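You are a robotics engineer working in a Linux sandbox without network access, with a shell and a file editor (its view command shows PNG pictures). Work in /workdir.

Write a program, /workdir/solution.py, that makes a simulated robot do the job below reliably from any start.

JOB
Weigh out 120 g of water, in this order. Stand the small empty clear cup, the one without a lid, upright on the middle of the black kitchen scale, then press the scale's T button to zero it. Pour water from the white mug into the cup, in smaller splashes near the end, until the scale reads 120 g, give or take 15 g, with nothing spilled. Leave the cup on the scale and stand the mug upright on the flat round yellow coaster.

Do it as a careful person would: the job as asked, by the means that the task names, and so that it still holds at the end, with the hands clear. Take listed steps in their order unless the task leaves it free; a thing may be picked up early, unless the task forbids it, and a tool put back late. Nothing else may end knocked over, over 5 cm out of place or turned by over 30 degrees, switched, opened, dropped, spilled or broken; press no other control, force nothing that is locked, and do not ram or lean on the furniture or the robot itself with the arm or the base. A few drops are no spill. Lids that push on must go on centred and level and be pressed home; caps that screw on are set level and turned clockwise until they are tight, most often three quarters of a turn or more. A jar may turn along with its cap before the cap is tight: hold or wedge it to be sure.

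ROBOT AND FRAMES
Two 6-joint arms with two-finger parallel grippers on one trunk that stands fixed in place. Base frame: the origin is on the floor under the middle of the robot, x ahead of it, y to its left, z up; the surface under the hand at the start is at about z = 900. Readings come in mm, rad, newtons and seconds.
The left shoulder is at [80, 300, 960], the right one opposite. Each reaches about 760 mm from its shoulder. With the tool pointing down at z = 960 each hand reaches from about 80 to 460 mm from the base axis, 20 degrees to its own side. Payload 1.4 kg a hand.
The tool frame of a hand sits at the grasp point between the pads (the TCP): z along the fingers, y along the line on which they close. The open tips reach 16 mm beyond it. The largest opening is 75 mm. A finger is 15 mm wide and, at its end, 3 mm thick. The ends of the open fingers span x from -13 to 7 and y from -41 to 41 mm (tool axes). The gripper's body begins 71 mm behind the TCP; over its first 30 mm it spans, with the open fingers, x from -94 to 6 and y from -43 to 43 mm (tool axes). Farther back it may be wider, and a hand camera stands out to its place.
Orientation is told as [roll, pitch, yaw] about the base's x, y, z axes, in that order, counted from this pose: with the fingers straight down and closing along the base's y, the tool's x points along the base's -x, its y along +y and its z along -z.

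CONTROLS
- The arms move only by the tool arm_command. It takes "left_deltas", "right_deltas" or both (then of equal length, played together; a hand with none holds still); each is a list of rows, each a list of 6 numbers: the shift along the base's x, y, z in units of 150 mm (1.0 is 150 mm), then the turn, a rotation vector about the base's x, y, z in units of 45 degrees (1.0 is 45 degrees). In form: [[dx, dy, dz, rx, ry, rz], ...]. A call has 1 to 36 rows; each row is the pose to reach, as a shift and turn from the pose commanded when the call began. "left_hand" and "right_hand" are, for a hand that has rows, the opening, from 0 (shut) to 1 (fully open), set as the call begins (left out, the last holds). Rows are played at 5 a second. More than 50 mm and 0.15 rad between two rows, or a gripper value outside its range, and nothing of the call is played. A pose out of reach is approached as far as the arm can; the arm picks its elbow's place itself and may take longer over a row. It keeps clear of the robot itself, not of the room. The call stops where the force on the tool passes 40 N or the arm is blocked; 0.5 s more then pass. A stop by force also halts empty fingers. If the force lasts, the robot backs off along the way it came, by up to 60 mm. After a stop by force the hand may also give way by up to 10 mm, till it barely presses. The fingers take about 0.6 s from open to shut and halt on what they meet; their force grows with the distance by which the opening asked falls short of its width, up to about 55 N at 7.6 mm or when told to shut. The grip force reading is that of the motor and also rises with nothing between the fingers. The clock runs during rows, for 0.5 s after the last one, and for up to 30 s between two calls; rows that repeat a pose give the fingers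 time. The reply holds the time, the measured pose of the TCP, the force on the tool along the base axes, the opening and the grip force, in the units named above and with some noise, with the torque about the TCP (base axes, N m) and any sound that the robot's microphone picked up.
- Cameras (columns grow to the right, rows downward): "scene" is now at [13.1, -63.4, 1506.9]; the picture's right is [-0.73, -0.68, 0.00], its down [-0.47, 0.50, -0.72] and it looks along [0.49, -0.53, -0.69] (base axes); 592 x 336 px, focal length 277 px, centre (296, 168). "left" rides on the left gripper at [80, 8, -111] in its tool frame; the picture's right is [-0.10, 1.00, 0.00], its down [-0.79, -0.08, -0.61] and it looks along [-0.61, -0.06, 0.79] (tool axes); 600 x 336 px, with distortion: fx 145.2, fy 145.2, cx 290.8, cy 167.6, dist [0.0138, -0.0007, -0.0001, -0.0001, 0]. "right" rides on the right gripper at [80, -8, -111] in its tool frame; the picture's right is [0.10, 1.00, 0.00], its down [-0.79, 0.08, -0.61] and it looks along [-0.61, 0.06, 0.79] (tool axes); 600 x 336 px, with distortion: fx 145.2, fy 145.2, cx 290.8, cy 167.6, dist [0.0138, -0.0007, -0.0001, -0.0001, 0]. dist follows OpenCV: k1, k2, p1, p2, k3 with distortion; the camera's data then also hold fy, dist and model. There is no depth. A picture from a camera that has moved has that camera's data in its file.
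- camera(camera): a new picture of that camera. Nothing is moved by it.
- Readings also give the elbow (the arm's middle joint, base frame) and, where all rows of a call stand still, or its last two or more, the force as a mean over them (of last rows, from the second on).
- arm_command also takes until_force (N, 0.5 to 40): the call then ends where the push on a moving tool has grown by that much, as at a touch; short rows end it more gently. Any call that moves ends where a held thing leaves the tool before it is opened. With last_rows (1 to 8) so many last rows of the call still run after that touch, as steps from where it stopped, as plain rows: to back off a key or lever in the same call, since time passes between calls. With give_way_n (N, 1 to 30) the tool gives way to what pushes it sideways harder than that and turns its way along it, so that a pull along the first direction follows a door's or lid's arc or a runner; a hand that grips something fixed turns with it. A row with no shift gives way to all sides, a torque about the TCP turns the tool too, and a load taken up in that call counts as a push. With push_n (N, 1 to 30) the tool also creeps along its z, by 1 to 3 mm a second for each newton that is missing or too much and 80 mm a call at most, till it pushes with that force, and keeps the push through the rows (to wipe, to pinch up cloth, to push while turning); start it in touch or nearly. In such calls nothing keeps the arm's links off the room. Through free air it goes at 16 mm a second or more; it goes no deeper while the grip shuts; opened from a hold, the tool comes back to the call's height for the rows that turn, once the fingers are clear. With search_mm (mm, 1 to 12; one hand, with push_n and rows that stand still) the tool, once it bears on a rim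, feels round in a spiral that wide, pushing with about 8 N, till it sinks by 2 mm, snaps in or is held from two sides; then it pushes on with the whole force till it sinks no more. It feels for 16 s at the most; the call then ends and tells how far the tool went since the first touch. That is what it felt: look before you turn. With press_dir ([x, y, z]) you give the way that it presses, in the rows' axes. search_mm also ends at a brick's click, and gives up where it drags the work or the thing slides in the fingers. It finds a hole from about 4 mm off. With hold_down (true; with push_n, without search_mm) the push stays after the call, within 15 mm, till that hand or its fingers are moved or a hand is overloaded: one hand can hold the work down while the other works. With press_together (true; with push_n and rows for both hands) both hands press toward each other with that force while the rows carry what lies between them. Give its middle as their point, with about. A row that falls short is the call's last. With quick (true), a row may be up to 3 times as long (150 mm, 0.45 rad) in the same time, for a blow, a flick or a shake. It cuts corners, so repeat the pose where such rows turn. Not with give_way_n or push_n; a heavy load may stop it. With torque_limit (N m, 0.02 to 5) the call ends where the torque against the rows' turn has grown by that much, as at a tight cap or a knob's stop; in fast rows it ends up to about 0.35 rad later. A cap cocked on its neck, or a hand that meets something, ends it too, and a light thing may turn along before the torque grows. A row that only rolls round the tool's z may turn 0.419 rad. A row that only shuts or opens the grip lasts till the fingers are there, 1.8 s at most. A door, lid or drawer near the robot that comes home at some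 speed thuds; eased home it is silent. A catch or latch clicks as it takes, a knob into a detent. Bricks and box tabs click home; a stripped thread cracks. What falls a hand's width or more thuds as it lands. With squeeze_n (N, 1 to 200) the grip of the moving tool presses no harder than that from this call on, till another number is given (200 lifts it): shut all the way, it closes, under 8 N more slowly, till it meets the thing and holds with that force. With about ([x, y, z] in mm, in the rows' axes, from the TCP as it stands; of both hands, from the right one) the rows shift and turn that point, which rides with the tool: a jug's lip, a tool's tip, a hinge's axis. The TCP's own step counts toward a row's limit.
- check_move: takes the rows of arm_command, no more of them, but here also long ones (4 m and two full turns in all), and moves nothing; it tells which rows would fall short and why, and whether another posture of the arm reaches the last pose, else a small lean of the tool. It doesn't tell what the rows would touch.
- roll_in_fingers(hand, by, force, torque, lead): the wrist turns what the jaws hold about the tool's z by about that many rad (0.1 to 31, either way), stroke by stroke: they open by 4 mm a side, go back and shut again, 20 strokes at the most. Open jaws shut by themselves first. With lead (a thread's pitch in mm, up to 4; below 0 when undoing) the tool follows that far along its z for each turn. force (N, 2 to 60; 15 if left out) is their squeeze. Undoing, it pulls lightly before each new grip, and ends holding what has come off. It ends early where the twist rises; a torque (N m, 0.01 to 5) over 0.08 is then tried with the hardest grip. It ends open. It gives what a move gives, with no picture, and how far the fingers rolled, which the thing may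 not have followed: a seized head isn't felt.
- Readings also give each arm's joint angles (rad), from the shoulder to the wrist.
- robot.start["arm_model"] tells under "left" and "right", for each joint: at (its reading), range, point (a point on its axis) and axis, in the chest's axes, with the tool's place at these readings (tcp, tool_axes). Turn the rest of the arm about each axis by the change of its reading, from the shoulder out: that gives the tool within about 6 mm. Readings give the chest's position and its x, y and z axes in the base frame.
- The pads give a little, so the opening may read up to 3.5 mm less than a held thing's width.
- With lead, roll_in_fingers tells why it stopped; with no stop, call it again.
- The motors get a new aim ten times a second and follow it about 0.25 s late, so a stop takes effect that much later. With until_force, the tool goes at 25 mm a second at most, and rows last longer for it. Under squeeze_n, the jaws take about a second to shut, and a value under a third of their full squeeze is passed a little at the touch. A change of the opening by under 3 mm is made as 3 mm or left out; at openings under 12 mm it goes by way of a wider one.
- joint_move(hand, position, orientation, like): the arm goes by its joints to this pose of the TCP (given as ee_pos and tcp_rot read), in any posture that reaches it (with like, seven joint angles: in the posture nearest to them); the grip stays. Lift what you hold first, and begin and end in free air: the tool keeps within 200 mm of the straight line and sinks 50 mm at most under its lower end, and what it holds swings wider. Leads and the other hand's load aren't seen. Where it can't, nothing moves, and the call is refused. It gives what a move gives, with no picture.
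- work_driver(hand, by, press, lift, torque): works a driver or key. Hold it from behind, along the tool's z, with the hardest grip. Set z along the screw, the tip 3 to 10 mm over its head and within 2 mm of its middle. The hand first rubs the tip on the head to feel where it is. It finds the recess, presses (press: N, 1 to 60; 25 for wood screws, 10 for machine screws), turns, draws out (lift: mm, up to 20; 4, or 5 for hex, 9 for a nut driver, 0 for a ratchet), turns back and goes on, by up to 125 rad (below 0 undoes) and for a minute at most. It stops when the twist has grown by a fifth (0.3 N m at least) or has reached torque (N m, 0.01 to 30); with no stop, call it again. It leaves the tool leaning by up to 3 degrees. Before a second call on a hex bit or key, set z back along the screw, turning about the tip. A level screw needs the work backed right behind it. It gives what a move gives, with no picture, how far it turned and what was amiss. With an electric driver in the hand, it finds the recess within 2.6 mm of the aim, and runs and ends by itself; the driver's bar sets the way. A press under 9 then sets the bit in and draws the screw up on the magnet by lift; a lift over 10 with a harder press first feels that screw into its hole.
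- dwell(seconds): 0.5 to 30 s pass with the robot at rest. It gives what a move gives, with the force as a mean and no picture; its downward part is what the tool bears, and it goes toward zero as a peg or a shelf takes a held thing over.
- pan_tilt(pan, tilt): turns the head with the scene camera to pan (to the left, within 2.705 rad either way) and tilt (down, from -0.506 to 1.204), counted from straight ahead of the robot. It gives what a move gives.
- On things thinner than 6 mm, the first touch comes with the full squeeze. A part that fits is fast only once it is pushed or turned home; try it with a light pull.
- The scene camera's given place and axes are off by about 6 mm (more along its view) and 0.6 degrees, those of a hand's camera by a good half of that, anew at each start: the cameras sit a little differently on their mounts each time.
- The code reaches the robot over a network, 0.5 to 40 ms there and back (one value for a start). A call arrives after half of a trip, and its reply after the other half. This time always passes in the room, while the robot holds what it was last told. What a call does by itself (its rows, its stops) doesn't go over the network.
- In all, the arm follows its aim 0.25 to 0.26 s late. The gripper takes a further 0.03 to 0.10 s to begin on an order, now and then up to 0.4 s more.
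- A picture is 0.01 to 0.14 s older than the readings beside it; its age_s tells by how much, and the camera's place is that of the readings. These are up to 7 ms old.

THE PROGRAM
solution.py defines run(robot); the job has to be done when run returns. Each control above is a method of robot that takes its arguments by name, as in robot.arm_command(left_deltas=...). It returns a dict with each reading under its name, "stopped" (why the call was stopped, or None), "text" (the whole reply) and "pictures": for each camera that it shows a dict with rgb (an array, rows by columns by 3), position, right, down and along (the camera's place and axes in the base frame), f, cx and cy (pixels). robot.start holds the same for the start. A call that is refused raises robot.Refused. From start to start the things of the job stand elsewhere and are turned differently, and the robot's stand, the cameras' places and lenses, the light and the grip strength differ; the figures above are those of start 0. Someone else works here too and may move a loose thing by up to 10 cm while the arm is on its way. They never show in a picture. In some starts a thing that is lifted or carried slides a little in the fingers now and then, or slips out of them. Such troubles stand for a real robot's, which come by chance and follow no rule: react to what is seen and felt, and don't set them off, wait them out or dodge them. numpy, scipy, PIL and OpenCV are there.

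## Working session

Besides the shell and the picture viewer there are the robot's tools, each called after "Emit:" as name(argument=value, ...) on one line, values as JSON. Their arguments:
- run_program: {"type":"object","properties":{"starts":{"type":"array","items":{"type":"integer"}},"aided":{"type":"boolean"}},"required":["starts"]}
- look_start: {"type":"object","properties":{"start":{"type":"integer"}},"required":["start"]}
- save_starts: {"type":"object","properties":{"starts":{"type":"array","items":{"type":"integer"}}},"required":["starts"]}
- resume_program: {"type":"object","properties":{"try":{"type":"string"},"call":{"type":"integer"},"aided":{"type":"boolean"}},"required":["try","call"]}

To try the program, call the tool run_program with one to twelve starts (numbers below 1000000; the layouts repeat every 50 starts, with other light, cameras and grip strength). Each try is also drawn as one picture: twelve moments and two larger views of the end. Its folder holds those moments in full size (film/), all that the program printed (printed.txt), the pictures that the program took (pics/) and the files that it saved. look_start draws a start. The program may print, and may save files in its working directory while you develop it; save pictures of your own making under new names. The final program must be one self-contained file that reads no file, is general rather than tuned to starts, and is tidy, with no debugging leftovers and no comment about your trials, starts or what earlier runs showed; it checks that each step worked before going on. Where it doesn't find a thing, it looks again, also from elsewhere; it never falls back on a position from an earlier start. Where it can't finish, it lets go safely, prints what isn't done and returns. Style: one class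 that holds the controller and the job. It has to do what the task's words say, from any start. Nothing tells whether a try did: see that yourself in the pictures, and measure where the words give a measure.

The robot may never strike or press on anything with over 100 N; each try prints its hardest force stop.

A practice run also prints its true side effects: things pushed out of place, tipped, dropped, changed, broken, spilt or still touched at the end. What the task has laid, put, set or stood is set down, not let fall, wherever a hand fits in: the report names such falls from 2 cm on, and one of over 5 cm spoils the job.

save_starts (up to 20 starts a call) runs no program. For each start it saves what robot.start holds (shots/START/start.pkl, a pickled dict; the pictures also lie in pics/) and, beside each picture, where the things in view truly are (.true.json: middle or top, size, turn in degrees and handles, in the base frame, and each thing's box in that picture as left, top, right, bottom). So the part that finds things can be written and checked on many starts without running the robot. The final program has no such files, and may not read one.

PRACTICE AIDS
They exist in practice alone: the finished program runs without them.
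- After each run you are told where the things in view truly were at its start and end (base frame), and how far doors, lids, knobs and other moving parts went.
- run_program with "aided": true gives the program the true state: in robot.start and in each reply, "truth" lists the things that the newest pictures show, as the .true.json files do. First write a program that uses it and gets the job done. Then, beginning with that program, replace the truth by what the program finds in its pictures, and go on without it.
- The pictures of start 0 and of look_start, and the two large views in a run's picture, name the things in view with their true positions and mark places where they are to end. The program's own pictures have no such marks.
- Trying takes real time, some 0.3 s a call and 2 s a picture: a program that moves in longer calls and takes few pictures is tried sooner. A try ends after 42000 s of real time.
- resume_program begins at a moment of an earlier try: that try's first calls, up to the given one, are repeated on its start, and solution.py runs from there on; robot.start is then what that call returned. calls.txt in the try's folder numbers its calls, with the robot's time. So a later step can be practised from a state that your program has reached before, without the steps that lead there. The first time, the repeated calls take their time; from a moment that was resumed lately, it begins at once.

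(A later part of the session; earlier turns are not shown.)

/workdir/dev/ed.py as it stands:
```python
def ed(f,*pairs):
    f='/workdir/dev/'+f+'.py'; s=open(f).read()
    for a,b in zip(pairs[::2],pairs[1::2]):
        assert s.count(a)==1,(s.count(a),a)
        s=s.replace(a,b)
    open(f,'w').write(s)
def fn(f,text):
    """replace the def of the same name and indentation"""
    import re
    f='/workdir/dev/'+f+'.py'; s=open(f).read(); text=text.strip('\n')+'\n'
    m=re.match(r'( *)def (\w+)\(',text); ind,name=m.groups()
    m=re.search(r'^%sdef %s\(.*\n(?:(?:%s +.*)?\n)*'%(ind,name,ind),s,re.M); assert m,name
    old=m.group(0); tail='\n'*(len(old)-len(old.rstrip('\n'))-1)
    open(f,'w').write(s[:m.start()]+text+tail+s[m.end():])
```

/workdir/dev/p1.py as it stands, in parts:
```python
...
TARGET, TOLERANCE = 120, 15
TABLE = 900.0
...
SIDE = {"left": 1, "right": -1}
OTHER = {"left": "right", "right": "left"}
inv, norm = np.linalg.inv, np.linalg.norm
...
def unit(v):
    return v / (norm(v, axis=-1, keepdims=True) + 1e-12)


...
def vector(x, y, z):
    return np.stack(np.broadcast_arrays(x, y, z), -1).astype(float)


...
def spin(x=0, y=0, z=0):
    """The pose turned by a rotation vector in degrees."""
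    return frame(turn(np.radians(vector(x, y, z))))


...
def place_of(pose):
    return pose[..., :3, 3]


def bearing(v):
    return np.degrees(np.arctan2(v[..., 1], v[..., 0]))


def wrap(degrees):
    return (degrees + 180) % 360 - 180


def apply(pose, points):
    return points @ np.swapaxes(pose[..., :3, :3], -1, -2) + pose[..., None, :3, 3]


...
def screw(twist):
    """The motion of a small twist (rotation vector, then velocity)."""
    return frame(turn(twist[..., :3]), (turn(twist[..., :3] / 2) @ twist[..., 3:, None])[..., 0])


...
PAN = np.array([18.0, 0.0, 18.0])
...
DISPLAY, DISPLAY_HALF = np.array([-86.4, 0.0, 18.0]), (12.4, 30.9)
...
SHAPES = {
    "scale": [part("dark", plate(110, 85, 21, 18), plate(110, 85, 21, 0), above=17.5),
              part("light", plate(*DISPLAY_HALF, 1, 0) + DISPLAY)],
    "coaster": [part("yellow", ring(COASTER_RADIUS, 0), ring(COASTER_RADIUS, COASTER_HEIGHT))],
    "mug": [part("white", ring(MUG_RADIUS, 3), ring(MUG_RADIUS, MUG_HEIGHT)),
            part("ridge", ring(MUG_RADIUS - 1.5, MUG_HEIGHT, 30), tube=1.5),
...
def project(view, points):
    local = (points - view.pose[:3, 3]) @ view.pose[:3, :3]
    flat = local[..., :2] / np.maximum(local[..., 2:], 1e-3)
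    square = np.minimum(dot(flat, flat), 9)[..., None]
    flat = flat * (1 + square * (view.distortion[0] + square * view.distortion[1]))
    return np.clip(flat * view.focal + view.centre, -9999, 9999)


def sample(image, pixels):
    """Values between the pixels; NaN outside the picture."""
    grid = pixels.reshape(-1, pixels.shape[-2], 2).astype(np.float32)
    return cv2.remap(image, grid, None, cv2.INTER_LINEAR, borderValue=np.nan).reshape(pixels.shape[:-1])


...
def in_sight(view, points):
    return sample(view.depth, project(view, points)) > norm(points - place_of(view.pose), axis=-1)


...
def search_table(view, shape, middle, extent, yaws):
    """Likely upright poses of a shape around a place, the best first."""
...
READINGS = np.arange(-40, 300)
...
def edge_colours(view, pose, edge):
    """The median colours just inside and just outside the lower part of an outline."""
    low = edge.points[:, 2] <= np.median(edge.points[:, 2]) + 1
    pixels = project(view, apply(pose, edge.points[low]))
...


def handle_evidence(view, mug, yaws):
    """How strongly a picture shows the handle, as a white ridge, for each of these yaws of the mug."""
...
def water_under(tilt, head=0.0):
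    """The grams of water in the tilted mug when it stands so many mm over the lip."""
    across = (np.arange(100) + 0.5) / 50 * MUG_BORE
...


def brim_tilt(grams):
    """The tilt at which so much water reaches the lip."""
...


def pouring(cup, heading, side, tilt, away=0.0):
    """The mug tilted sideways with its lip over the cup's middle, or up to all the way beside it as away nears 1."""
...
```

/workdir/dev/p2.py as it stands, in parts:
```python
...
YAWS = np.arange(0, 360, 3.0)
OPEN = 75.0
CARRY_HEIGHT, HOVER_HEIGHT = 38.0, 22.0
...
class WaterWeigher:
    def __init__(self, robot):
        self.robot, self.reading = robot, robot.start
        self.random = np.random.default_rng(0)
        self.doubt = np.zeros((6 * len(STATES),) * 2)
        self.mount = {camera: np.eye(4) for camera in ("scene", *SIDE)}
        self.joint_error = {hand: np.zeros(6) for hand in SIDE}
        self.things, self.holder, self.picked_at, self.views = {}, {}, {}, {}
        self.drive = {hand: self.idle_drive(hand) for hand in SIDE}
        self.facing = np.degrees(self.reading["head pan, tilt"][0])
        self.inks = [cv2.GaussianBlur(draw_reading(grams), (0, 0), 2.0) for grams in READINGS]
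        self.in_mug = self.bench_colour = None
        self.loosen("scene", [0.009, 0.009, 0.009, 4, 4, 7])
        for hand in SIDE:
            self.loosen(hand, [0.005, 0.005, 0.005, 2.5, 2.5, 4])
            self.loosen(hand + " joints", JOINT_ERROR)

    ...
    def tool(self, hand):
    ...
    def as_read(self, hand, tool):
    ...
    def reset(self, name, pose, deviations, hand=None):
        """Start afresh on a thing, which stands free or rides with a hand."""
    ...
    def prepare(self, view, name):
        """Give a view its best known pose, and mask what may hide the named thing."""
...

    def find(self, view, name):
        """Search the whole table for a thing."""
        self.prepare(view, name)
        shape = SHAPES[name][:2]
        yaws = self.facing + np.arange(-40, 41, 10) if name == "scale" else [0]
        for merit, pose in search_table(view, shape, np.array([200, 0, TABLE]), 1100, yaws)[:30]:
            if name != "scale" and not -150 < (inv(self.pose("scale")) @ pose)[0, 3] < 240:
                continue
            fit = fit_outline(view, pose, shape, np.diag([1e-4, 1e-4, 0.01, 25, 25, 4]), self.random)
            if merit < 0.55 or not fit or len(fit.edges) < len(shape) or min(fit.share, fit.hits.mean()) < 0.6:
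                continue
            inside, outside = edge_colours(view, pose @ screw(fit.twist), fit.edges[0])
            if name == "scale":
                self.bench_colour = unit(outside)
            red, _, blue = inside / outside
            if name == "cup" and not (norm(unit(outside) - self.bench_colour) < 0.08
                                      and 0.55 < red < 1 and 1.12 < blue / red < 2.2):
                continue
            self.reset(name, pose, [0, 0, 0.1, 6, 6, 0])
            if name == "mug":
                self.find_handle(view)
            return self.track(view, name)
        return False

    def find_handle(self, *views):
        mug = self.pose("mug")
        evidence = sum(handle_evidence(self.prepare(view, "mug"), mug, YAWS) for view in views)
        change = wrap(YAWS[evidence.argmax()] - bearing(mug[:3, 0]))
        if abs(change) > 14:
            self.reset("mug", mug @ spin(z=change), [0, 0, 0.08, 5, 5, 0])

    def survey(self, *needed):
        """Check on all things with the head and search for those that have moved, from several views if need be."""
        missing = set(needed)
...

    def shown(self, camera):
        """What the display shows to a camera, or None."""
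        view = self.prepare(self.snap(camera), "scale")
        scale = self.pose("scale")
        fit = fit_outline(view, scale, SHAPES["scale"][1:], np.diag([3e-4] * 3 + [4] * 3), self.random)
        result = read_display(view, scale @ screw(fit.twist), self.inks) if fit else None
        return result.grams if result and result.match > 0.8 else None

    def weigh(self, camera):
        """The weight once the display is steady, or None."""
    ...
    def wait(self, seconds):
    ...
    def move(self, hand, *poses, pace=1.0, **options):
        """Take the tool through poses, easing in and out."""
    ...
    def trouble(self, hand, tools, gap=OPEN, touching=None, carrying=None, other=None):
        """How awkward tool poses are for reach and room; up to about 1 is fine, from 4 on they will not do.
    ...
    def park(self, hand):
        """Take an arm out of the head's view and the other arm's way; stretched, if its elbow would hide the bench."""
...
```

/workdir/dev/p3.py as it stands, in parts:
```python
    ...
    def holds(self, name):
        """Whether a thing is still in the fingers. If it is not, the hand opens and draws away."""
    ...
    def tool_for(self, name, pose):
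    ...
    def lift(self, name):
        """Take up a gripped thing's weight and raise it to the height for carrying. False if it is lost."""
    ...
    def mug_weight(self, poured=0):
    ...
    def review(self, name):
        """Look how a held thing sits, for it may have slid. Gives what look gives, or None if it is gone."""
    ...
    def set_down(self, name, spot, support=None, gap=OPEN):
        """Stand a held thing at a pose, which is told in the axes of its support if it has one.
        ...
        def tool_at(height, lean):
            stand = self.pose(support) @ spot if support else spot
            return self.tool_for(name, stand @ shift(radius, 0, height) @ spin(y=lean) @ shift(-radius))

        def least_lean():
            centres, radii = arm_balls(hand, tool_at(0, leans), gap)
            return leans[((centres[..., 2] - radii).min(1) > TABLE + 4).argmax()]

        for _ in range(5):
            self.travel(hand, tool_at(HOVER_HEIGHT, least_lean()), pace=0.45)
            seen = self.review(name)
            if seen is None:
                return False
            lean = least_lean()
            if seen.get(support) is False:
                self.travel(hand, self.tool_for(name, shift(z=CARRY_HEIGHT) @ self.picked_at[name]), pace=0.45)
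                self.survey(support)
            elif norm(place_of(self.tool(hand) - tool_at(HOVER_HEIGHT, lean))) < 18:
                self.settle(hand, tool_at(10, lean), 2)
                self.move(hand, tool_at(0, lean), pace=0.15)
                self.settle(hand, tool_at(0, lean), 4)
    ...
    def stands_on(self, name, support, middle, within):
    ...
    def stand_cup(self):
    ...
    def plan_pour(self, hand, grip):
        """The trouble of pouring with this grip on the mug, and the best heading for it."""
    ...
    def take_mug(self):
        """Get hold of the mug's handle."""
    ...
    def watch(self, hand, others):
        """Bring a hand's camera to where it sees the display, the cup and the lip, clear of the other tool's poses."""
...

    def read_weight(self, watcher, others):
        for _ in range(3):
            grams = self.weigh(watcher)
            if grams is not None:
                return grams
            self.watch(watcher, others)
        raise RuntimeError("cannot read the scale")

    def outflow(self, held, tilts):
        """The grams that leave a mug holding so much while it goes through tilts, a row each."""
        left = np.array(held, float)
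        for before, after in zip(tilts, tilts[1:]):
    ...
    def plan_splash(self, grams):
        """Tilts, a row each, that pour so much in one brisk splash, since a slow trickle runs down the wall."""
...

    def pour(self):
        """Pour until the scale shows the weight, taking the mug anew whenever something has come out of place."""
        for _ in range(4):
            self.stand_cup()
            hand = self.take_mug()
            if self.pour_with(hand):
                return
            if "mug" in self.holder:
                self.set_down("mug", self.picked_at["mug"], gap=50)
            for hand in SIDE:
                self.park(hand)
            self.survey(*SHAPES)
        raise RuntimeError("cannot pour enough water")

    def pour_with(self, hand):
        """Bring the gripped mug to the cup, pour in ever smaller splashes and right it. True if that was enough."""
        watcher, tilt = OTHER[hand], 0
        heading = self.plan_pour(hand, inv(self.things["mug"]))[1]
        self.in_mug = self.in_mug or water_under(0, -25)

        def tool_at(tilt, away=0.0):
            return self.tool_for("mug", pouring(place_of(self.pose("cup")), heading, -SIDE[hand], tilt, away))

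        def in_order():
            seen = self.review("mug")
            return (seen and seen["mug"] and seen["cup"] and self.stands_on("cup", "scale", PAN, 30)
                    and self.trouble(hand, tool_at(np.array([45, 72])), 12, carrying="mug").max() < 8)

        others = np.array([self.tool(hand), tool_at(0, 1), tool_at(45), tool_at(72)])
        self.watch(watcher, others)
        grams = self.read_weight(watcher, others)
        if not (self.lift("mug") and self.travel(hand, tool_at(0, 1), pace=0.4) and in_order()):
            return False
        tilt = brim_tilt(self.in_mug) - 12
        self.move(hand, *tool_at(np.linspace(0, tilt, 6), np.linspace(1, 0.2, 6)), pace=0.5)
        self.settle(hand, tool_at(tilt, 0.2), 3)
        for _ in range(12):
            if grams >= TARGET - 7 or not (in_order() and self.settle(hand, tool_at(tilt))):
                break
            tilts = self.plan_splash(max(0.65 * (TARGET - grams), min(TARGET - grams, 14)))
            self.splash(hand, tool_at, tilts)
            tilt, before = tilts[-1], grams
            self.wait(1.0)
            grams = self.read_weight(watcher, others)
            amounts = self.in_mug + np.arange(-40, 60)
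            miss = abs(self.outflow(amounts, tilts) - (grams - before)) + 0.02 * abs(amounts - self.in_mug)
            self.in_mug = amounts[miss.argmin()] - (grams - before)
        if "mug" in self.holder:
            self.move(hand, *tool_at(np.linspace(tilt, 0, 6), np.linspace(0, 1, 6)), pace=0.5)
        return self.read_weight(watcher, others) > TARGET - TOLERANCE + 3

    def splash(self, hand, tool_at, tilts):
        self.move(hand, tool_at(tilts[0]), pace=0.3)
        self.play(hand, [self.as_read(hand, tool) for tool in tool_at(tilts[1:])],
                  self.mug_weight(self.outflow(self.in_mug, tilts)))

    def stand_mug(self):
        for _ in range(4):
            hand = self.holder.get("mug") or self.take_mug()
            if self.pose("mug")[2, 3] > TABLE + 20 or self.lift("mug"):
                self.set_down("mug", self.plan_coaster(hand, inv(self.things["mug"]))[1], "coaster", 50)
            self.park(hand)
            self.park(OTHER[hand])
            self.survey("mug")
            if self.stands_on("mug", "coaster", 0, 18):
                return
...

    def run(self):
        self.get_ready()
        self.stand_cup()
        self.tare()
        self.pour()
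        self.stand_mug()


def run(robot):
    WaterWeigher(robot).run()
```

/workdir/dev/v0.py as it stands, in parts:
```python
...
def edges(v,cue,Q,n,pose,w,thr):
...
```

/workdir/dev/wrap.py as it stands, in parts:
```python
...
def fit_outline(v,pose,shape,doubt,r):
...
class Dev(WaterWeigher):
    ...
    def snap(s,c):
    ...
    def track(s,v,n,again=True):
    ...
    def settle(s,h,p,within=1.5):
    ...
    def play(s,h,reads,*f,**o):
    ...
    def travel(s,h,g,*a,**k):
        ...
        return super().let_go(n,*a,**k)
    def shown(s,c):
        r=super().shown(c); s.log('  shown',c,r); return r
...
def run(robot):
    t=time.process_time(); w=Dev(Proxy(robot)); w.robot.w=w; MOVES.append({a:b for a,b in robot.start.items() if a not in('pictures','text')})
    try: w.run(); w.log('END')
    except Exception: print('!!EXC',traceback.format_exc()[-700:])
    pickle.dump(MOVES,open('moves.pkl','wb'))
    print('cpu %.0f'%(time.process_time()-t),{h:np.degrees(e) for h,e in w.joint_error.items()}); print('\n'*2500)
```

```bash
cd /workdir && cp -r dev /tmp/dev_017 && ./py - <<'E'
from ed import *
fn('p2','''
    def find(self, view, name):
        """Search the whole table for a thing, and the top of the scale as well for the cup."""
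        self.prepare(view, name)
        shape = SHAPES[name][:2]
        yaws = self.facing + np.arange(-40, 41, 10) if name == "scale" else [0]
        candidates = search_table(view, shape, np.array([200, 0, TABLE]), 1100, yaws)[:30]
        if name == "cup":
            candidates += search_table(view, shape, apply(self.pose("scale"), PAN[None])[0], 80, yaws)[:1]
        for merit, pose in candidates:
            if name != "scale" and not -200 < (inv(self.pose("scale")) @ pose)[0, 3] < 240:
                continue
            fit = fit_outline(view, pose, shape, np.diag([1e-4, 1e-4, 0.01, 25, 25, 4]), self.random)
            if merit < 0.55 or not fit or len(fit.edges) < len(shape) or min(fit.share, fit.hits.mean()) < 0.6:
                continue
            inside, outside = edge_colours(view, pose @ screw(fit.twist), fit.edges[0])
            if name == "scale":
                self.bench_colour = unit(outside)
            if name == "cup" and not self.looks_clear(inside, outside, on_scale=pose[2, 3] > TABLE + 9):
                continue
            self.reset(name, pose, [0, 0, 0.1, 6, 6, 0])
            if name == "mug":
                self.find_handle(view)
            return self.track(view, name)
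        return False

    def looks_clear(self, inside, outside, on_scale):
        """Whether the colours along an outline are those of clear plastic before the scale or the bench."""
        red, _, blue = inside / outside
        if on_scale:
            return 1.2 < red < 2.5 and 0.9 < blue / red < 1.3
        return norm(unit(outside) - self.bench_colour) < 0.08 and 0.55 < red < 1 and 1.12 < blue / red < 2.2
''')
fn('p2','''
    def find_handle(self, view):
        mug = self.pose("mug")
        evidence = handle_evidence(self.prepare(view, "mug"), mug, YAWS)
        change = wrap(YAWS[evidence.argmax()] - bearing(mug[:3, 0]))
        if abs(change) > 14:
            self.reset("mug", mug @ spin(z=change), [0, 0, 0.08, 5, 5, 0])
''')
fn('p2','''
    def shown(self, camera):
        """What the display shows to a camera, or None."""
        view = self.prepare(self.snap(camera), "scale")
        scale = self.pose("scale")
        fit = fit_outline(view, scale, SHAPES["scale"][1:], np.diag([3e-4] * 3 + [4] * 3), self.random)
        return read_display(view, scale @ screw(fit.twist), self.inks, self.in_cup) if fit else None
''')
fn('p1','''
def read_display(view, scale, inks, likely):
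    """The weight shown, or None if it is not legible. Of two that look alike, the one nearer the likely one wins."""
    across, down = np.meshgrid((np.arange(124) - 61.5) / 2, (np.arange(50) - 24.5) / 2)
    points = apply(scale, vector(-down, -across, 0) + DISPLAY)
    if not in_sight(view, points)[4:-4, 4:-4].all():
        return None
    match = np.zeros(len(inks))
    for stretch in (0.96, 0.98, 1, 1.02, 1.04):
        points = apply(scale, vector(-down, -stretch * across, 0) + DISPLAY)
        face = np.nan_to_num(sample(view.grey, project(view, points)))
        paper = cv2.GaussianBlur(cv2.dilate(face, np.ones((31, 15), np.uint8)), (0, 0), 6)
        dark = (1 - face / np.maximum(paper, 1))[2:-2, 2:-2]
        match = np.maximum(match, [cv2.matchTemplate(dark, ink[4:-4, 5:-5], cv2.TM_CCOEFF_NORMED).max()
                                   for ink in inks])
    best = np.argmax(match - 0.0003 * np.clip(abs(READINGS - likely), 5, 60))
    return int(READINGS[best]) if match[best] > 0.8 else None
''')
ed('p2','''        self.in_mug = self.bench_colour = None
''','''        self.in_cup, self.in_mug, self.bench_colour = 0, None, None
''')
ed('p3','''        for _ in range(5):
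            self.travel(hand, tool_at(HOVER_HEIGHT, least_lean()), pace=0.45)
''','''        for _ in range(5):
            if not self.holds(name):
                return False
            self.travel(hand, tool_at(HOVER_HEIGHT, least_lean()), pace=0.45)
''')
fn('p3','''
    def read_weight(self, watcher, others):
        """Read what is in the cup, from other places too if need be."""
        for _ in range(3):
            grams = self.weigh(watcher)
            if grams is not None:
                self.in_cup = grams
                return grams
            self.watch(watcher, others)
        raise RuntimeError("cannot read the scale")
''')
fn('p3','''
    def pour(self):
        """Pour until the scale shows the weight, taking the mug anew whenever something has come out of place."""
        for _ in range(5):
            self.stand_cup()
            self.pour_with(self.take_mug())
            if self.in_cup > TARGET - TOLERANCE + 5:
                return
            self.put_away()
            self.survey(*SHAPES)
        raise RuntimeError("cannot pour enough water")
''')
fn('p3','''
    def pour_with(self, hand):
        """Bring the gripped mug to the cup, pour in ever smaller splashes while all is in order, and right it."""
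        watcher = OTHER[hand]
        heading = self.plan_pour(hand, inv(self.things["mug"]))[1]
        self.in_mug = self.in_mug or water_under(0, -35)

        def tool_at(tilt, away=0.0):
            return self.tool_for("mug", pouring(place_of(self.pose("cup")), heading, -SIDE[hand], tilt, away))

        def in_order():
            seen = self.review("mug")
            return (seen and seen["mug"] and seen["cup"] and self.stands_on("cup", "scale", PAN, 30)
                    and self.trouble(hand, tool_at(np.array([45, 72])), 12, carrying="mug").max() < 8)

        others = np.array([self.tool(hand), tool_at(0, 1), tool_at(45), tool_at(72)])
        self.watch(watcher, others)
        self.read_weight(watcher, others)
        if not (self.lift("mug") and self.travel(hand, tool_at(0, 1), pace=0.4) and in_order()):
            return
        tilt = brim_tilt(self.in_mug) - 12
        if self.move(hand, *tool_at(np.linspace(0, tilt, 6), np.linspace(1, 0.2, 6)), pace=0.5):
            self.settle(hand, tool_at(tilt, 0.2), 3)
        try:
            for _ in range(12):
                missing = TARGET - self.in_cup
                if missing <= 5 or not (in_order() and self.settle(hand, tool_at(tilt))):
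                    break
                tilts = self.plan_splash(max(0.6 * missing, min(missing, 10)))
                tilt, before = tilts[-1], self.in_cup
                self.splash(hand, tool_at, tilts)
                self.reckon_rest(tilts, self.read_weight(watcher, others) - before)
        finally:
            if "mug" in self.holder and self.holds("mug"):
                self.move(hand, *tool_at(np.linspace(tilt, 0, 6), np.linspace(0, 1, 6)), pace=0.5)
        self.read_weight(watcher, others)
''')
fn('p3','''
    def splash(self, hand, tool_at, tilts):
        grams = self.outflow(self.in_mug, tilts)
        if self.move(hand, tool_at(tilts[0]), pace=0.3):
            self.play(hand, [self.as_read(hand, tool) for tool in tool_at(tilts[1:])], self.mug_weight(grams))
            self.in_cup += grams
        self.wait(1.0)

    def reckon_rest(self, tilts, poured):
        """Work out what is left in the mug from what a splash has poured."""
        amounts = self.in_mug + np.arange(-60, 60)
        miss = abs(self.outflow(amounts, tilts) - poured) + 0.02 * abs(amounts - self.in_mug)
        self.in_mug = amounts[miss.argmin()] - poured
''')
fn('p3','''
    def run(self):
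        steps = [(self.get_ready, "find the things"), (self.stand_cup, "stand the cup on the scale"),
                 (self.tare, "zero the scale"), (self.pour, f"pour {TARGET} g"),
                 (self.stand_mug, "stand the mug on the coaster"), (self.check, f"leave {TARGET} g on the scale")]
        try:
            while steps:
                steps[0][0]()
                steps.pop(0)
            print(f"Done: the scale shows {self.in_cup:.0f} g.")
        except (RuntimeError, ValueError, self.robot.Refused) as error:
            print(f"Stopped: {error}. Not done: " + ", ".join(task for _, task in steps) + ".")
            self.put_away()
''')
ed('p3','''    def run(self):
        steps =''','''    # ------------------------------------------------------------ the whole job

    def put_away(self):
        """Stand whatever is held where it was taken from, and get the hands clear."""
        for name in list(self.holder):
            self.set_down(name, self.picked_at[name], gap=50 if name == "mug" else OPEN)
        for hand in SIDE:
            self.park(hand)

    def check(self):
        self.survey("scale", "cup")
        self.stand_cup()
        if abs(self.in_cup - TARGET) > TOLERANCE:
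            raise RuntimeError(f"the scale shows {self.in_cup:.0f} g")

    def run(self):
        steps =''')
E
sed -i "s/def shown(s,c):/def shown(s,c):/" dev/wrap.py; ./build dev
```

```text
1446 solution.py
```

```bash
cd /workdir && ./py - <<'E'
from ed import *
fn('p3','''
    def run(self):
        steps = [(self.get_ready, "find the things"), (self.stand_cup, "stand the cup on the scale"),
                 (self.tare, "zero the scale"), (self.pour, f"pour {TARGET} g"),
                 (self.stand_mug, "stand the mug on the coaster"), (self.check, f"leave {TARGET} g on the scale")]
        while steps and self.attempt(steps[0][0]):
            steps.pop(0)
        if steps:
            print("Not done: " + ", ".join(task for _, task in steps) + ".")
            self.attempt(self.put_away)
        else:
            print(f"Done: the scale shows {self.in_cup} g.")
''')
ed('p3','''    def run(self):
        steps =''','''    def attempt(self, step):
        try:
            step()
        except (RuntimeError, ValueError, self.robot.Refused) as error:
            print(f"Stopped: {error}.")
            return False
        return True

    def run(self):
        steps =''')
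ed('wrap','''    try: w.run(); w.log('END')''','''    try: w.run(); w.log('END')''',
'''    def shown(s,c):''','''    def attempt(s,step):
        def g():
            try: step()
            except Exception: print('!!EXC',traceback.format_exc()[-600:]); raise
        return super().attempt(g)
    def shown(s,c):''')
E
./build dev
```

```text
1458 solution.py
```

Emit:
run_program(starts=[0,2,5,7,10,25,29,34,37,42], aided=true)

```text
start 0: the program ran to its end; ended at 194 s after 147 calls; force stops 0; side effects: none; picture: runs/018_start0/film.png
truly, at the start (base frame, mm): rinsing cup middle [610.0, -288.0, 943.0], turned -47.0 degrees; kitchen scale pan top [486.0, -359.0, 918.0], turned -135.0 degrees; kitchen scale tare button middle [374.0, -325.0, 919.0], slid to -0.0 (shut 0.0, open 2.0); plastic mug middle [228.0, -580.0, 955.0], turned 116.0 degrees; round coaster middle [420.0, -556.0, 902.0], turned 34.0 degrees; kitchen scale middle [474.0, -346.0, 909.0], turned -135.0 degrees; dryer heat dial middle [404.0, -729.0, 944.0], turned to -45.0 degrees (shut -45.0, open 45.0); dryer start button middle [368.0, -781.0, 968.0], slid to -0.0 (shut 0.0, open 2.0); dryer power switch middle [372.0, -772.0, 928.0], slid to 0.0 (shut 0.0, open 9.0); cracked print middle [546.0, -599.0, 914.0], turned -155.0 degrees; sorting tray middle [217.0, -825.0, 917.0], turned -135.0 degrees; toy sailboat middle [602.0, -652.0, 923.0], turned -125.0 degrees; filament dryer middle [533.0, -816.0, 952.0], turned -135.0 degrees
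truly, at the end (base frame, mm): rinsing cup middle [488.0, -359.0, 961.0], turned -54.0 degrees; kitchen scale pan top [486.0, -359.0, 918.0], turned -135.0 degrees; kitchen scale tare button middle [374.0, -325.0, 919.0], slid to -0.0 (shut 0.0, open 2.0); plastic mug middle [407.0, -549.0, 959.0], turned 144.0 degrees; round coaster middle [420.0, -556.0, 902.0], turned 34.0 degrees; sorting tray middle [217.0, -825.0, 917.0], turned -135.0 degrees; gear bearing middle [290.0, -714.0, 907.0], turned -135.0 degrees
truly, parts that move: kitchen scale tare button slides from 0 (shut) to 2 (open) mm: -0 at the start, -0 to 2 on the way, -0 at the end; dryer heat dial turns from -45 (shut) to 45 (open) degrees: -45 at the start, -45 to -45 on the way, -45 at the end; dryer start button slides from 0 (shut) to 2 (open) mm: -0 at the start, -0 to -0 on the way, -0 at the end; dryer power switch slides from 0 (shut) to 9 (open) mm: 0 at the start, 0 to 0 on the way, 0 at the end; dryer lid turns from 0 (shut) to 100 (open) degrees: -0 at the start, -0 to -0 on the way, -0 at the end; green gear turns from 0 (shut) to 360 (open) degrees: -0 at the start, -0 to -0 on the way, -0 at the end; green gear turns from 0 (shut) to 360 (open) degrees: -0 at the start, -0 to -0 on the way, -0 at the end; green gear turns from 0 (shut) to 360 (open) degrees: -0 at the start, -0 to -0 on the way, -0 at the end

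start 2: the program ran to its end; ended at 248 s after 188 calls; force stops 0; side effects: none; picture: runs/018_start2/film.png
truly, at the start (base frame, mm): rinsing cup middle [646.0, 271.0, 943.0], turned -24.0 degrees; kitchen scale pan top [598.0, 90.0, 918.0], turned -90.0 degrees; kitchen scale tare button middle [494.0, 35.0, 919.0], slid to -0.0 (shut 0.0, open 2.0); plastic mug middle [484.0, -116.0, 955.0], turned -1.0 degrees; round coaster middle [713.0, -181.0, 902.0], turned 98.0 degrees; kitchen scale middle [580.0, 90.0, 909.0], turned -90.0 degrees; gear bearing middle [710.0, -300.0, 907.0], turned -90.0 degrees; sorting tray middle [737.0, -430.0, 917.0], turned -90.0 degrees; sponge middle [750.0, 390.0, 916.0]; chick figurine middle [722.0, 480.0, 920.0], turned -60.0 degrees; sanding block middle [770.0, 280.0, 915.0], turned -2.0 degrees; fox figurine middle [717.0, 529.0, 925.0], turned -100.0 degrees; plastic scraper middle [775.0, 212.0, 906.0], turned -90.0 degrees; dryer power switch middle [809.0, -283.0, 928.0], slid to 0.0 (shut 0.0, open 9.0); dryer heat dial middle [801.0, -230.0, 944.0], turned to -45.0 degrees (shut -45.0, open 45.0); dryer start button middle [812.0, -292.0, 968.0], slid to -0.0 (shut 0.0, open 2.0)
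truly, at the end (base frame, mm): rinsing cup middle [597.0, 87.0, 961.0], turned -43.0 degrees; kitchen scale pan top [598.0, 90.0, 918.0], turned -90.0 degrees; kitchen scale tare button middle [494.0, 35.0, 919.0], slid to -0.0 (shut 0.0, open 2.0); plastic mug middle [701.0, -186.0, 959.0], turned -171.0 degrees; round coaster middle [713.0, -181.0, 902.0], turned 98.0 degrees
truly, parts that move: kitchen scale tare button slides from 0 (shut) to 2 (open) mm: -0 at the start, -0 to 2 on the way, -0 at the end; dryer power switch slides from 0 (shut) to 9 (open) mm: 0 at the start, 0 to 0 on the way, 0 at the end; dryer heat dial turns from -45 (shut) to 45 (open) degrees: -45 at the start, -45 to -45 on the way, -45 at the end; dryer start button slides from 0 (shut) to 2 (open) mm: -0 at the start, -0 to -0 on the way, -0 at the end; green gear turns from 0 (shut) to 360 (open) degrees: -0 at the start, -0 to -0 on the way, -0 at the end; green sun gear turns from 0 (shut) to 360 (open) degrees: 0 at the start, 0 to 0 on the way, 0 at the end; green gear turns from 0 (shut) to 360 (open) degrees: -0 at the start, -0 to -0 on the way, -0 at the end; green gear turns from 0 (shut) to 360 (open) degrees: -0 at the start, -0 to -0 on the way, -0 at the end

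start 5: the program ran to its end; ended at 314 s after 233 calls; force stops 0; side effects: none; picture: runs/018_start5/film.png
truly, at the start (base frame, mm): rinsing cup middle [596.0, 258.0, 943.0], turned 20.0 degrees; kitchen scale pan top [598.0, 90.0, 918.0], turned -90.0 degrees; kitchen scale tare button middle [494.0, 35.0, 919.0], slid to -0.0 (shut 0.0, open 2.0); plastic mug middle [621.0, -213.0, 955.0], turned 2.0 degrees; round coaster middle [614.0, -81.0, 902.0], turned -69.0 degrees; kitchen scale middle [580.0, 90.0, 909.0], turned -90.0 degrees; gear bearing middle [710.0, -300.0, 907.0], turned -90.0 degrees; sorting tray middle [737.0, -430.0, 917.0], turned -90.0 degrees; sponge middle [750.0, 390.0, 916.0]; chick figurine middle [722.0, 480.0, 920.0], turned -60.0 degrees; sanding block middle [770.0, 280.0, 915.0], turned -2.0 degrees; plastic scraper middle [775.0, 212.0, 906.0], turned -90.0 degrees; fox figurine middle [717.0, 529.0, 925.0], turned -100.0 degrees; dryer power switch middle [809.0, -283.0, 928.0], slid to 0.0 (shut 0.0, open 9.0); dryer heat dial middle [801.0, -230.0, 944.0], turned to -45.0 degrees (shut -45.0, open 45.0); dryer start button middle [812.0, -292.0, 968.0], slid to -0.0 (shut 0.0, open 2.0)
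truly, at the end (base frame, mm): rinsing cup middle [602.0, 86.0, 961.0], turned -7.0 degrees; kitchen scale pan top [598.0, 90.0, 918.0], turned -90.0 degrees; kitchen scale tare button middle [494.0, 35.0, 919.0], slid to -0.0 (shut 0.0, open 2.0); plastic mug middle [577.0, -98.0, 959.0], turned -159.0 degrees; round coaster middle [600.0, -88.0, 902.0], turned -75.0 degrees
truly, parts that move: kitchen scale tare button slides from 0 (shut) to 2 (open) mm: -0 at the start, -0 to 2 on the way, -0 at the end; dryer power switch slides from 0 (shut) to 9 (open) mm: 0 at the start, 0 to 0 on the way, 0 at the end; dryer heat dial turns from -45 (shut) to 45 (open) degrees: -45 at the start, -45 to -45 on the way, -45 at the end; dryer start button slides from 0 (shut) to 2 (open) mm: -0 at the start, -0 to -0 on the way, -0 at the end; dryer lid turns from 0 (shut) to 100 (open) degrees: -0 at the start, -0 to -0 on the way, -0 at the end; green gear turns from 0 (shut) to 360 (open) degrees: -0 at the start, -0 to -0 on the way, -0 at the end; green gear turns from 0 (shut) to 360 (open) degrees: -0 at the start, -0 to -0 on the way, -0 at the end; green sun gear turns from 0 (shut) to 360 (open) degrees: 0 at the start, 0 to 0 on the way, 0 at the end

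start 7: the program ran to its end; ended at 221 s after 170 calls; force stops 0; side effects: none; picture: runs/018_start7/film.png
truly, at the start (base frame, mm): rinsing cup middle [501.0, 336.0, 943.0], turned 90.0 degrees; kitchen scale pan top [548.0, 140.0, 918.0], turned -90.0 degrees; kitchen scale tare button middle [444.0, 85.0, 919.0], slid to -0.0 (shut 0.0, open 2.0); plastic mug middle [459.0, -191.0, 955.0], turned -97.0 degrees; round coaster middle [616.0, -120.0, 902.0], turned 146.0 degrees; gear bearing middle [660.0, -250.0, 907.0], turned -90.0 degrees; sorting tray middle [687.0, -380.0, 917.0], turned -90.0 degrees; fox figurine middle [667.0, 579.0, 925.0], turned -100.0 degrees; chick figurine middle [672.0, 530.0, 920.0], turned -60.0 degrees; penguin figurine middle [669.0, 639.0, 927.0], turned -70.0 degrees; gnome figurine middle [672.0, 695.0, 937.0], turned -105.0 degrees; owl figurine middle [668.0, 749.0, 930.0], turned -80.0 degrees; sponge middle [700.0, 440.0, 916.0]
truly, at the end (base frame, mm): rinsing cup middle [549.0, 138.0, 961.0], turned 67.0 degrees; kitchen scale pan top [548.0, 140.0, 918.0], turned -90.0 degrees; kitchen scale tare button middle [444.0, 85.0, 919.0], slid to -0.0 (shut 0.0, open 2.0); plastic mug middle [601.0, -126.0, 959.0], turned -162.0 degrees; round coaster middle [616.0, -120.0, 902.0], turned 146.0 degrees
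truly, parts that move: kitchen scale tare button slides from 0 (shut) to 2 (open) mm: -0 at the start, -0 to 2 on the way, -0 at the end; dryer heat dial turns from -45 (shut) to 45 (open) degrees: -45 at the start, -45 to -45 on the way, -45 at the end; green gear turns from 0 (shut) to 360 (open) degrees: -0 at the start, -0 to -0 on the way, -0 at the end; green gear turns from 0 (shut) to 360 (open) degrees: -0 at the start, -0 to -0 on the way, -0 at the end; green sun gear turns from 0 (shut) to 360 (open) degrees: 0 at the start, 0 to 0 on the way, 0 at the end; green gear turns from 0 (shut) to 360 (open) degrees: -0 at the start, -0 to -0 on the way, -0 at the end; green gear turns from 0 (shut) to 360 (open) degrees: -0 at the start, -0 to -0 on the way, -0 at the end; green gear turns from 0 (shut) to 360 (open) degrees: -0 at the start, -0 to -0 on the way, -0 at the end

start 10: the program ran to its end; ended at 211 s after 161 calls; force stops 0; side effects: none; picture: runs/018_start10/film.png
truly, at the start (base frame, mm): rinsing cup middle [563.0, 183.0, 943.0], turned 50.0 degrees; kitchen scale pan top [548.0, -10.0, 918.0], turned -90.0 degrees; kitchen scale tare button middle [444.0, -65.0, 919.0], slid to -0.0 (shut 0.0, open 2.0); plastic mug middle [520.0, -303.0, 955.0], turned -94.0 degrees; round coaster middle [672.0, -267.0, 902.0], turned -96.0 degrees; kitchen scale middle [530.0, -10.0, 909.0], turned -90.0 degrees; gear bearing middle [660.0, -400.0, 907.0], turned -90.0 degrees; chick figurine middle [672.0, 380.0, 920.0], turned -60.0 degrees; fox figurine middle [667.0, 429.0, 925.0], turned -100.0 degrees; sponge middle [700.0, 290.0, 916.0]; penguin figurine middle [669.0, 489.0, 927.0], turned -70.0 degrees; sanding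 block middle [720.0, 180.0, 915.0], turned -2.0 degrees; gnome figurine middle [672.0, 545.0, 937.0], turned -105.0 degrees; sorting tray middle [687.0, -530.0, 917.0], turned -90.0 degrees; dryer heat dial middle [751.0, -330.0, 944.0], turned to -45.0 degrees (shut -45.0, open 45.0)
truly, at the end (base frame, mm): rinsing cup middle [553.0, -13.0, 961.0], turned 31.0 degrees; kitchen scale pan top [548.0, -10.0, 918.0], turned -90.0 degrees; kitchen scale tare button middle [444.0, -65.0, 919.0], slid to -0.0 (shut 0.0, open 2.0); plastic mug middle [657.0, -267.0, 959.0], turned -177.0 degrees; round coaster middle [672.0, -267.0, 902.0], turned -96.0 degrees
truly, parts that move: kitchen scale tare button slides from 0 (shut) to 2 (open) mm: -0 at the start, -0 to 2 on the way, -0 at the end; dryer heat dial turns from -45 (shut) to 45 (open) degrees: -45 at the start, -45 to -45 on the way, -45 at the end; dryer power switch slides from 0 (shut) to 9 (open) mm: 0 at the start, 0 to 0 on the way, 0 at the end; dryer start button slides from 0 (shut) to 2 (open) mm: -0 at the start, -0 to -0 on the way, -0 at the end; green gear turns from 0 (shut) to 360 (open) degrees: -0 at the start, -0 to -0 on the way, -0 at the end; green gear turns from 0 (shut) to 360 (open) degrees: -0 at the start, -0 to -0 on the way, -0 at the end; green sun gear turns from 0 (shut) to 360 (open) degrees: 0 at the start, 0 to 0 on the way, 0 at the end; green gear turns from 0 (shut) to 360 (open) degrees: -0 at the start, -0 to -0 on the way, -0 at the end

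start 25: the program ran to its end; ended at 221 s after 172 calls; force stops 0; side effects: none; picture: runs/018_start25/film.png
truly, at the start (base frame, mm): rinsing cup middle [478.0, 257.0, 943.0], turned 135.0 degrees; kitchen scale pan top [498.0, -60.0, 918.0], turned -90.0 degrees; kitchen scale tare button middle [394.0, -115.0, 919.0], slid to -0.0 (shut 0.0, open 2.0); plastic mug middle [431.0, -258.0, 955.0], turned 149.0 degrees; round coaster middle [623.0, -286.0, 902.0], turned 97.0 degrees; gear bearing middle [610.0, -450.0, 907.0], turned -90.0 degrees; green sun gear middle [610.0, -450.0, 912.0], turned to 0.0 degrees (shut 0.0, open 360.0); penguin figurine middle [619.0, 439.0, 927.0], turned -70.0 degrees; gnome figurine middle [622.0, 495.0, 937.0], turned -105.0 degrees; fox figurine middle [617.0, 379.0, 925.0], turned -100.0 degrees; owl figurine middle [618.0, 549.0, 930.0], turned -80.0 degrees; kitchen scale middle [480.0, -60.0, 909.0], turned -90.0 degrees; chick figurine middle [622.0, 330.0, 920.0], turned -60.0 degrees; sorting tray middle [637.0, -580.0, 917.0], turned -90.0 degrees; dryer heat dial middle [701.0, -380.0, 944.0], turned to -45.0 degrees (shut -45.0, open 45.0); dryer power switch middle [709.0, -433.0, 928.0], slid to 0.0 (shut 0.0, open 9.0)
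truly, at the end (base frame, mm): rinsing cup middle [498.0, -63.0, 961.0], turned 92.0 degrees; kitchen scale pan top [498.0, -60.0, 918.0], turned -90.0 degrees; kitchen scale tare button middle [394.0, -115.0, 919.0], slid to -0.0 (shut 0.0, open 2.0); plastic mug middle [607.0, -287.0, 959.0], turned -179.0 degrees; round coaster middle [623.0, -286.0, 902.0], turned 96.0 degrees
truly, parts that move: kitchen scale tare button slides from 0 (shut) to 2 (open) mm: -0 at the start, -0 to 2 on the way, -0 at the end; green sun gear turns from 0 (shut) to 360 (open) degrees: 0 at the start, 0 to 0 on the way, 0 at the end; dryer heat dial turns from -45 (shut) to 45 (open) degrees: -45 at the start, -45 to -45 on the way, -45 at the end; dryer power switch slides from 0 (shut) to 9 (open) mm: 0 at the start, 0 to 0 on the way, 0 at the end; green gear turns from 0 (shut) to 360 (open) degrees: -0 at the start, -0 to -0 on the way, -0 at the end; green gear turns from 0 (shut) to 360 (open) degrees: -0 at the start, -0 to -0 on the way, -0 at the end; green gear turns from 0 (shut) to 360 (open) degrees: -0 at the start, -0 to -0 on the way, -0 at the end; dryer start button slides from 0 (shut) to 2 (open) mm: -0 at the start, -0 to -0 on the way, -0 at the end

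start 29: the program ran to its end; ended at 237 s after 179 calls; force stops 0; side effects: none; picture: runs/018_start29/film.png
truly, at the start (base frame, mm): rinsing cup middle [523.0, 321.0, 943.0], turned 21.0 degrees; kitchen scale pan top [648.0, 90.0, 918.0], turned -90.0 degrees; kitchen scale tare button middle [544.0, 35.0, 919.0], slid to -0.0 (shut 0.0, open 2.0); plastic mug middle [586.0, -213.0, 955.0], turned -42.0 degrees; round coaster middle [750.0, -111.0, 902.0], turned 6.0 degrees; gear bearing middle [760.0, -300.0, 907.0], turned -90.0 degrees; kitchen scale middle [630.0, 90.0, 909.0], turned -90.0 degrees; sorting tray middle [787.0, -430.0, 917.0], turned -90.0 degrees
truly, at the end (base frame, mm): rinsing cup middle [646.0, 89.0, 961.0], turned -2.0 degrees; kitchen scale pan top [648.0, 90.0, 918.0], turned -90.0 degrees; kitchen scale tare button middle [544.0, 35.0, 919.0], slid to -0.0 (shut 0.0, open 2.0); plastic mug middle [736.0, -119.0, 959.0], turned -165.0 degrees; round coaster middle [750.0, -111.0, 902.0], turned 6.0 degrees
truly, parts that move: kitchen scale tare button slides from 0 (shut) to 2 (open) mm: -0 at the start, -0 to 2 on the way, -0 at the end; dryer heat dial turns from -45 (shut) to 45 (open) degrees: -45 at the start, -45 to -45 on the way, -45 at the end; green sun gear turns from 0 (shut) to 360 (open) degrees: 0 at the start, 0 to 0 on the way, 0 at the end; dryer start button slides from 0 (shut) to 2 (open) mm: -0 at the start, -0 to -0 on the way, -0 at the end; dryer power switch slides from 0 (shut) to 9 (open) mm: 0 at the start, 0 to 0 on the way, 0 at the end; green gear turns from 0 (shut) to 360 (open) degrees: -0 at the start, -0 to -0 on the way, -0 at the end; green gear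 turns from 0 (shut) to 360 (open) degrees: -0 at the start, -0 to -0 on the way, -0 at the end; dryer lid turns from 0 (shut) to 100 (open) degrees: -0 at the start, -0 to -0 on the way, -0 at the end

start 34: the program ran to its end; ended at 228 s after 168 calls; force stops 0; side effects: none; picture: runs/018_start34/film.png
truly, at the start (base frame, mm): rinsing cup middle [498.0, 213.0, 943.0], turned 110.0 degrees; kitchen scale pan top [598.0, -60.0, 918.0], turned -90.0 degrees; kitchen scale tare button middle [494.0, -115.0, 919.0], slid to -0.0 (shut 0.0, open 2.0); plastic mug middle [501.0, -326.0, 955.0], turned -18.0 degrees; round coaster middle [686.0, -295.0, 902.0], turned 112.0 degrees; kitchen scale middle [580.0, -60.0, 909.0], turned -90.0 degrees; chick figurine middle [722.0, 330.0, 920.0], turned -60.0 degrees; fox figurine middle [717.0, 379.0, 925.0], turned -100.0 degrees; gear bearing middle [710.0, -450.0, 907.0], turned -90.0 degrees; penguin figurine middle [719.0, 439.0, 927.0], turned -70.0 degrees; sponge middle [750.0, 240.0, 916.0]
truly, at the end (base frame, mm): rinsing cup middle [597.0, -59.0, 961.0], turned 92.0 degrees; kitchen scale pan top [598.0, -60.0, 918.0], turned -90.0 degrees; kitchen scale tare button middle [494.0, -115.0, 919.0], slid to -0.0 (shut 0.0, open 2.0); plastic mug middle [672.0, -294.0, 959.0], turned -180.0 degrees; round coaster middle [686.0, -295.0, 902.0], turned 112.0 degrees
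truly, parts that move: kitchen scale tare button slides from 0 (shut) to 2 (open) mm: -0 at the start, -0 to 2 on the way, -0 at the end; dryer heat dial turns from -45 (shut) to 45 (open) degrees: -45 at the start, -45 to -45 on the way, -45 at the end; green gear turns from 0 (shut) to 360 (open) degrees: -0 at the start, -0 to -0 on the way, -0 at the end; green gear turns from 0 (shut) to 360 (open) degrees: -0 at the start, -0 to -0 on the way, -0 at the end; green gear turns from 0 (shut) to 360 (open) degrees: -0 at the start, -0 to -0 on the way, -0 at the end; green sun gear turns from 0 (shut) to 360 (open) degrees: 0 at the start, 0 to 0 on the way, 0 at the end; green gear turns from 0 (shut) to 360 (open) degrees: -0 at the start, -0 to -0 on the way, -0 at the end; dryer power switch slides from 0 (shut) to 9 (open) mm: 0 at the start, 0 to 0 on the way, 0 at the end

start 37: the program ran to its end; ended at 192 s after 156 calls; force stops 0; side effects: none; picture: runs/018_start37/film.png
truly, at the start (base frame, mm): rinsing cup middle [504.0, 286.0, 943.0], turned -30.0 degrees; kitchen scale pan top [548.0, 140.0, 918.0], turned -90.0 degrees; kitchen scale tare button middle [444.0, 85.0, 919.0], slid to -0.0 (shut 0.0, open 2.0); plastic mug middle [443.0, -43.0, 955.0], turned -143.0 degrees; round coaster middle [642.0, -35.0, 902.0], turned 175.0 degrees; kitchen scale middle [530.0, 140.0, 909.0], turned -90.0 degrees; gear bearing middle [660.0, -250.0, 907.0], turned -90.0 degrees; sorting tray middle [687.0, -380.0, 917.0], turned -90.0 degrees; sanding block middle [720.0, 330.0, 915.0], turned -2.0 degrees; sponge middle [700.0, 440.0, 916.0]; plastic scraper middle [725.0, 262.0, 906.0], turned -90.0 degrees; chick figurine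 middle [672.0, 530.0, 920.0], turned -60.0 degrees
truly, at the end (base frame, mm): rinsing cup middle [549.0, 138.0, 961.0], turned -47.0 degrees; kitchen scale pan top [548.0, 140.0, 918.0], turned -90.0 degrees; kitchen scale tare button middle [444.0, 85.0, 919.0], slid to -0.0 (shut 0.0, open 2.0); plastic mug middle [629.0, -43.0, 959.0], turned -156.0 degrees; round coaster middle [642.0, -35.0, 902.0], turned 175.0 degrees
truly, parts that move: kitchen scale tare button slides from 0 (shut) to 2 (open) mm: -0 at the start, -0 to 2 on the way, -0 at the end; dryer heat dial turns from -45 (shut) to 45 (open) degrees: -45 at the start, -45 to -45 on the way, -45 at the end; green gear turns from 0 (shut) to 360 (open) degrees: -0 at the start, -0 to -0 on the way, -0 at the end; green gear turns from 0 (shut) to 360 (open) degrees: -0 at the start, -0 to -0 on the way, -0 at the end; green gear turns from 0 (shut) to 360 (open) degrees: -0 at the start, -0 to -0 on the way, -0 at the end; green gear turns from 0 (shut) to 360 (open) degrees: -0 at the start, -0 to -0 on the way, -0 at the end; green sun gear turns from 0 (shut) to 360 (open) degrees: 0 at the start, 0 to 0 on the way, 0 at the end; green gear turns from 0 (shut) to 360 (open) degrees: -0 at the start, -0 to -0 on the way, -0 at the end

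start 42: the program ran to its end; ended at 315 s after 199 calls; force stops 0; side effects: none; picture: runs/018_start42/film.png
truly, at the start (base frame, mm): rinsing cup middle [629.0, 184.0, 943.0], turned 126.0 degrees; kitchen scale pan top [748.0, -10.0, 918.0], turned -90.0 degrees; kitchen scale tare button middle [644.0, -65.0, 919.0], slid to -0.0 (shut 0.0, open 2.0); plastic mug middle [662.0, -161.0, 955.0], turned -170.0 degrees; round coaster middle [823.0, -255.0, 902.0], turned -60.0 degrees; kitchen scale middle [730.0, -10.0, 909.0], turned -90.0 degrees
truly, at the end (base frame, mm): rinsing cup middle [735.0, -7.0, 961.0], turned 120.0 degrees; kitchen scale pan top [748.0, -10.0, 918.0], turned -90.0 degrees; kitchen scale tare button middle [644.0, -65.0, 919.0], slid to -0.0 (shut 0.0, open 2.0); plastic mug middle [714.0, -164.0, 955.0], turned -81.0 degrees; round coaster middle [823.0, -255.0, 902.0], turned -60.0 degrees
truly, parts that move: kitchen scale tare button slides from 0 (shut) to 2 (open) mm: -0 at the start, -0 to 2 on the way, -0 at the end; dryer heat dial turns from -45 (shut) to 45 (open) degrees: -45 at the start, -45 to -45 on the way, -45 at the end; green sun gear turns from 0 (shut) to 360 (open) degrees: 0 at the start, 0 to 0 on the way, 0 at the end; green gear turns from 0 (shut) to 360 (open) degrees: -0 at the start, -0 to -0 on the way, -0 at the end; green gear turns from 0 (shut) to 360 (open) degrees: -0 at the start, -0 to -0 on the way, -0 at the end; green gear turns from 0 (shut) to 360 (open) degrees: -0 at the start, -0 to -0 on the way, -0 at the end; green gear turns from 0 (shut) to 360 (open) degrees: -0 at the start, -0 to -0 on the way, -0 at the end; green gear turns from 0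 (shut) to 360 (open) degrees: -0 at the start, -0 to -0 on the way, -0 at the end
```

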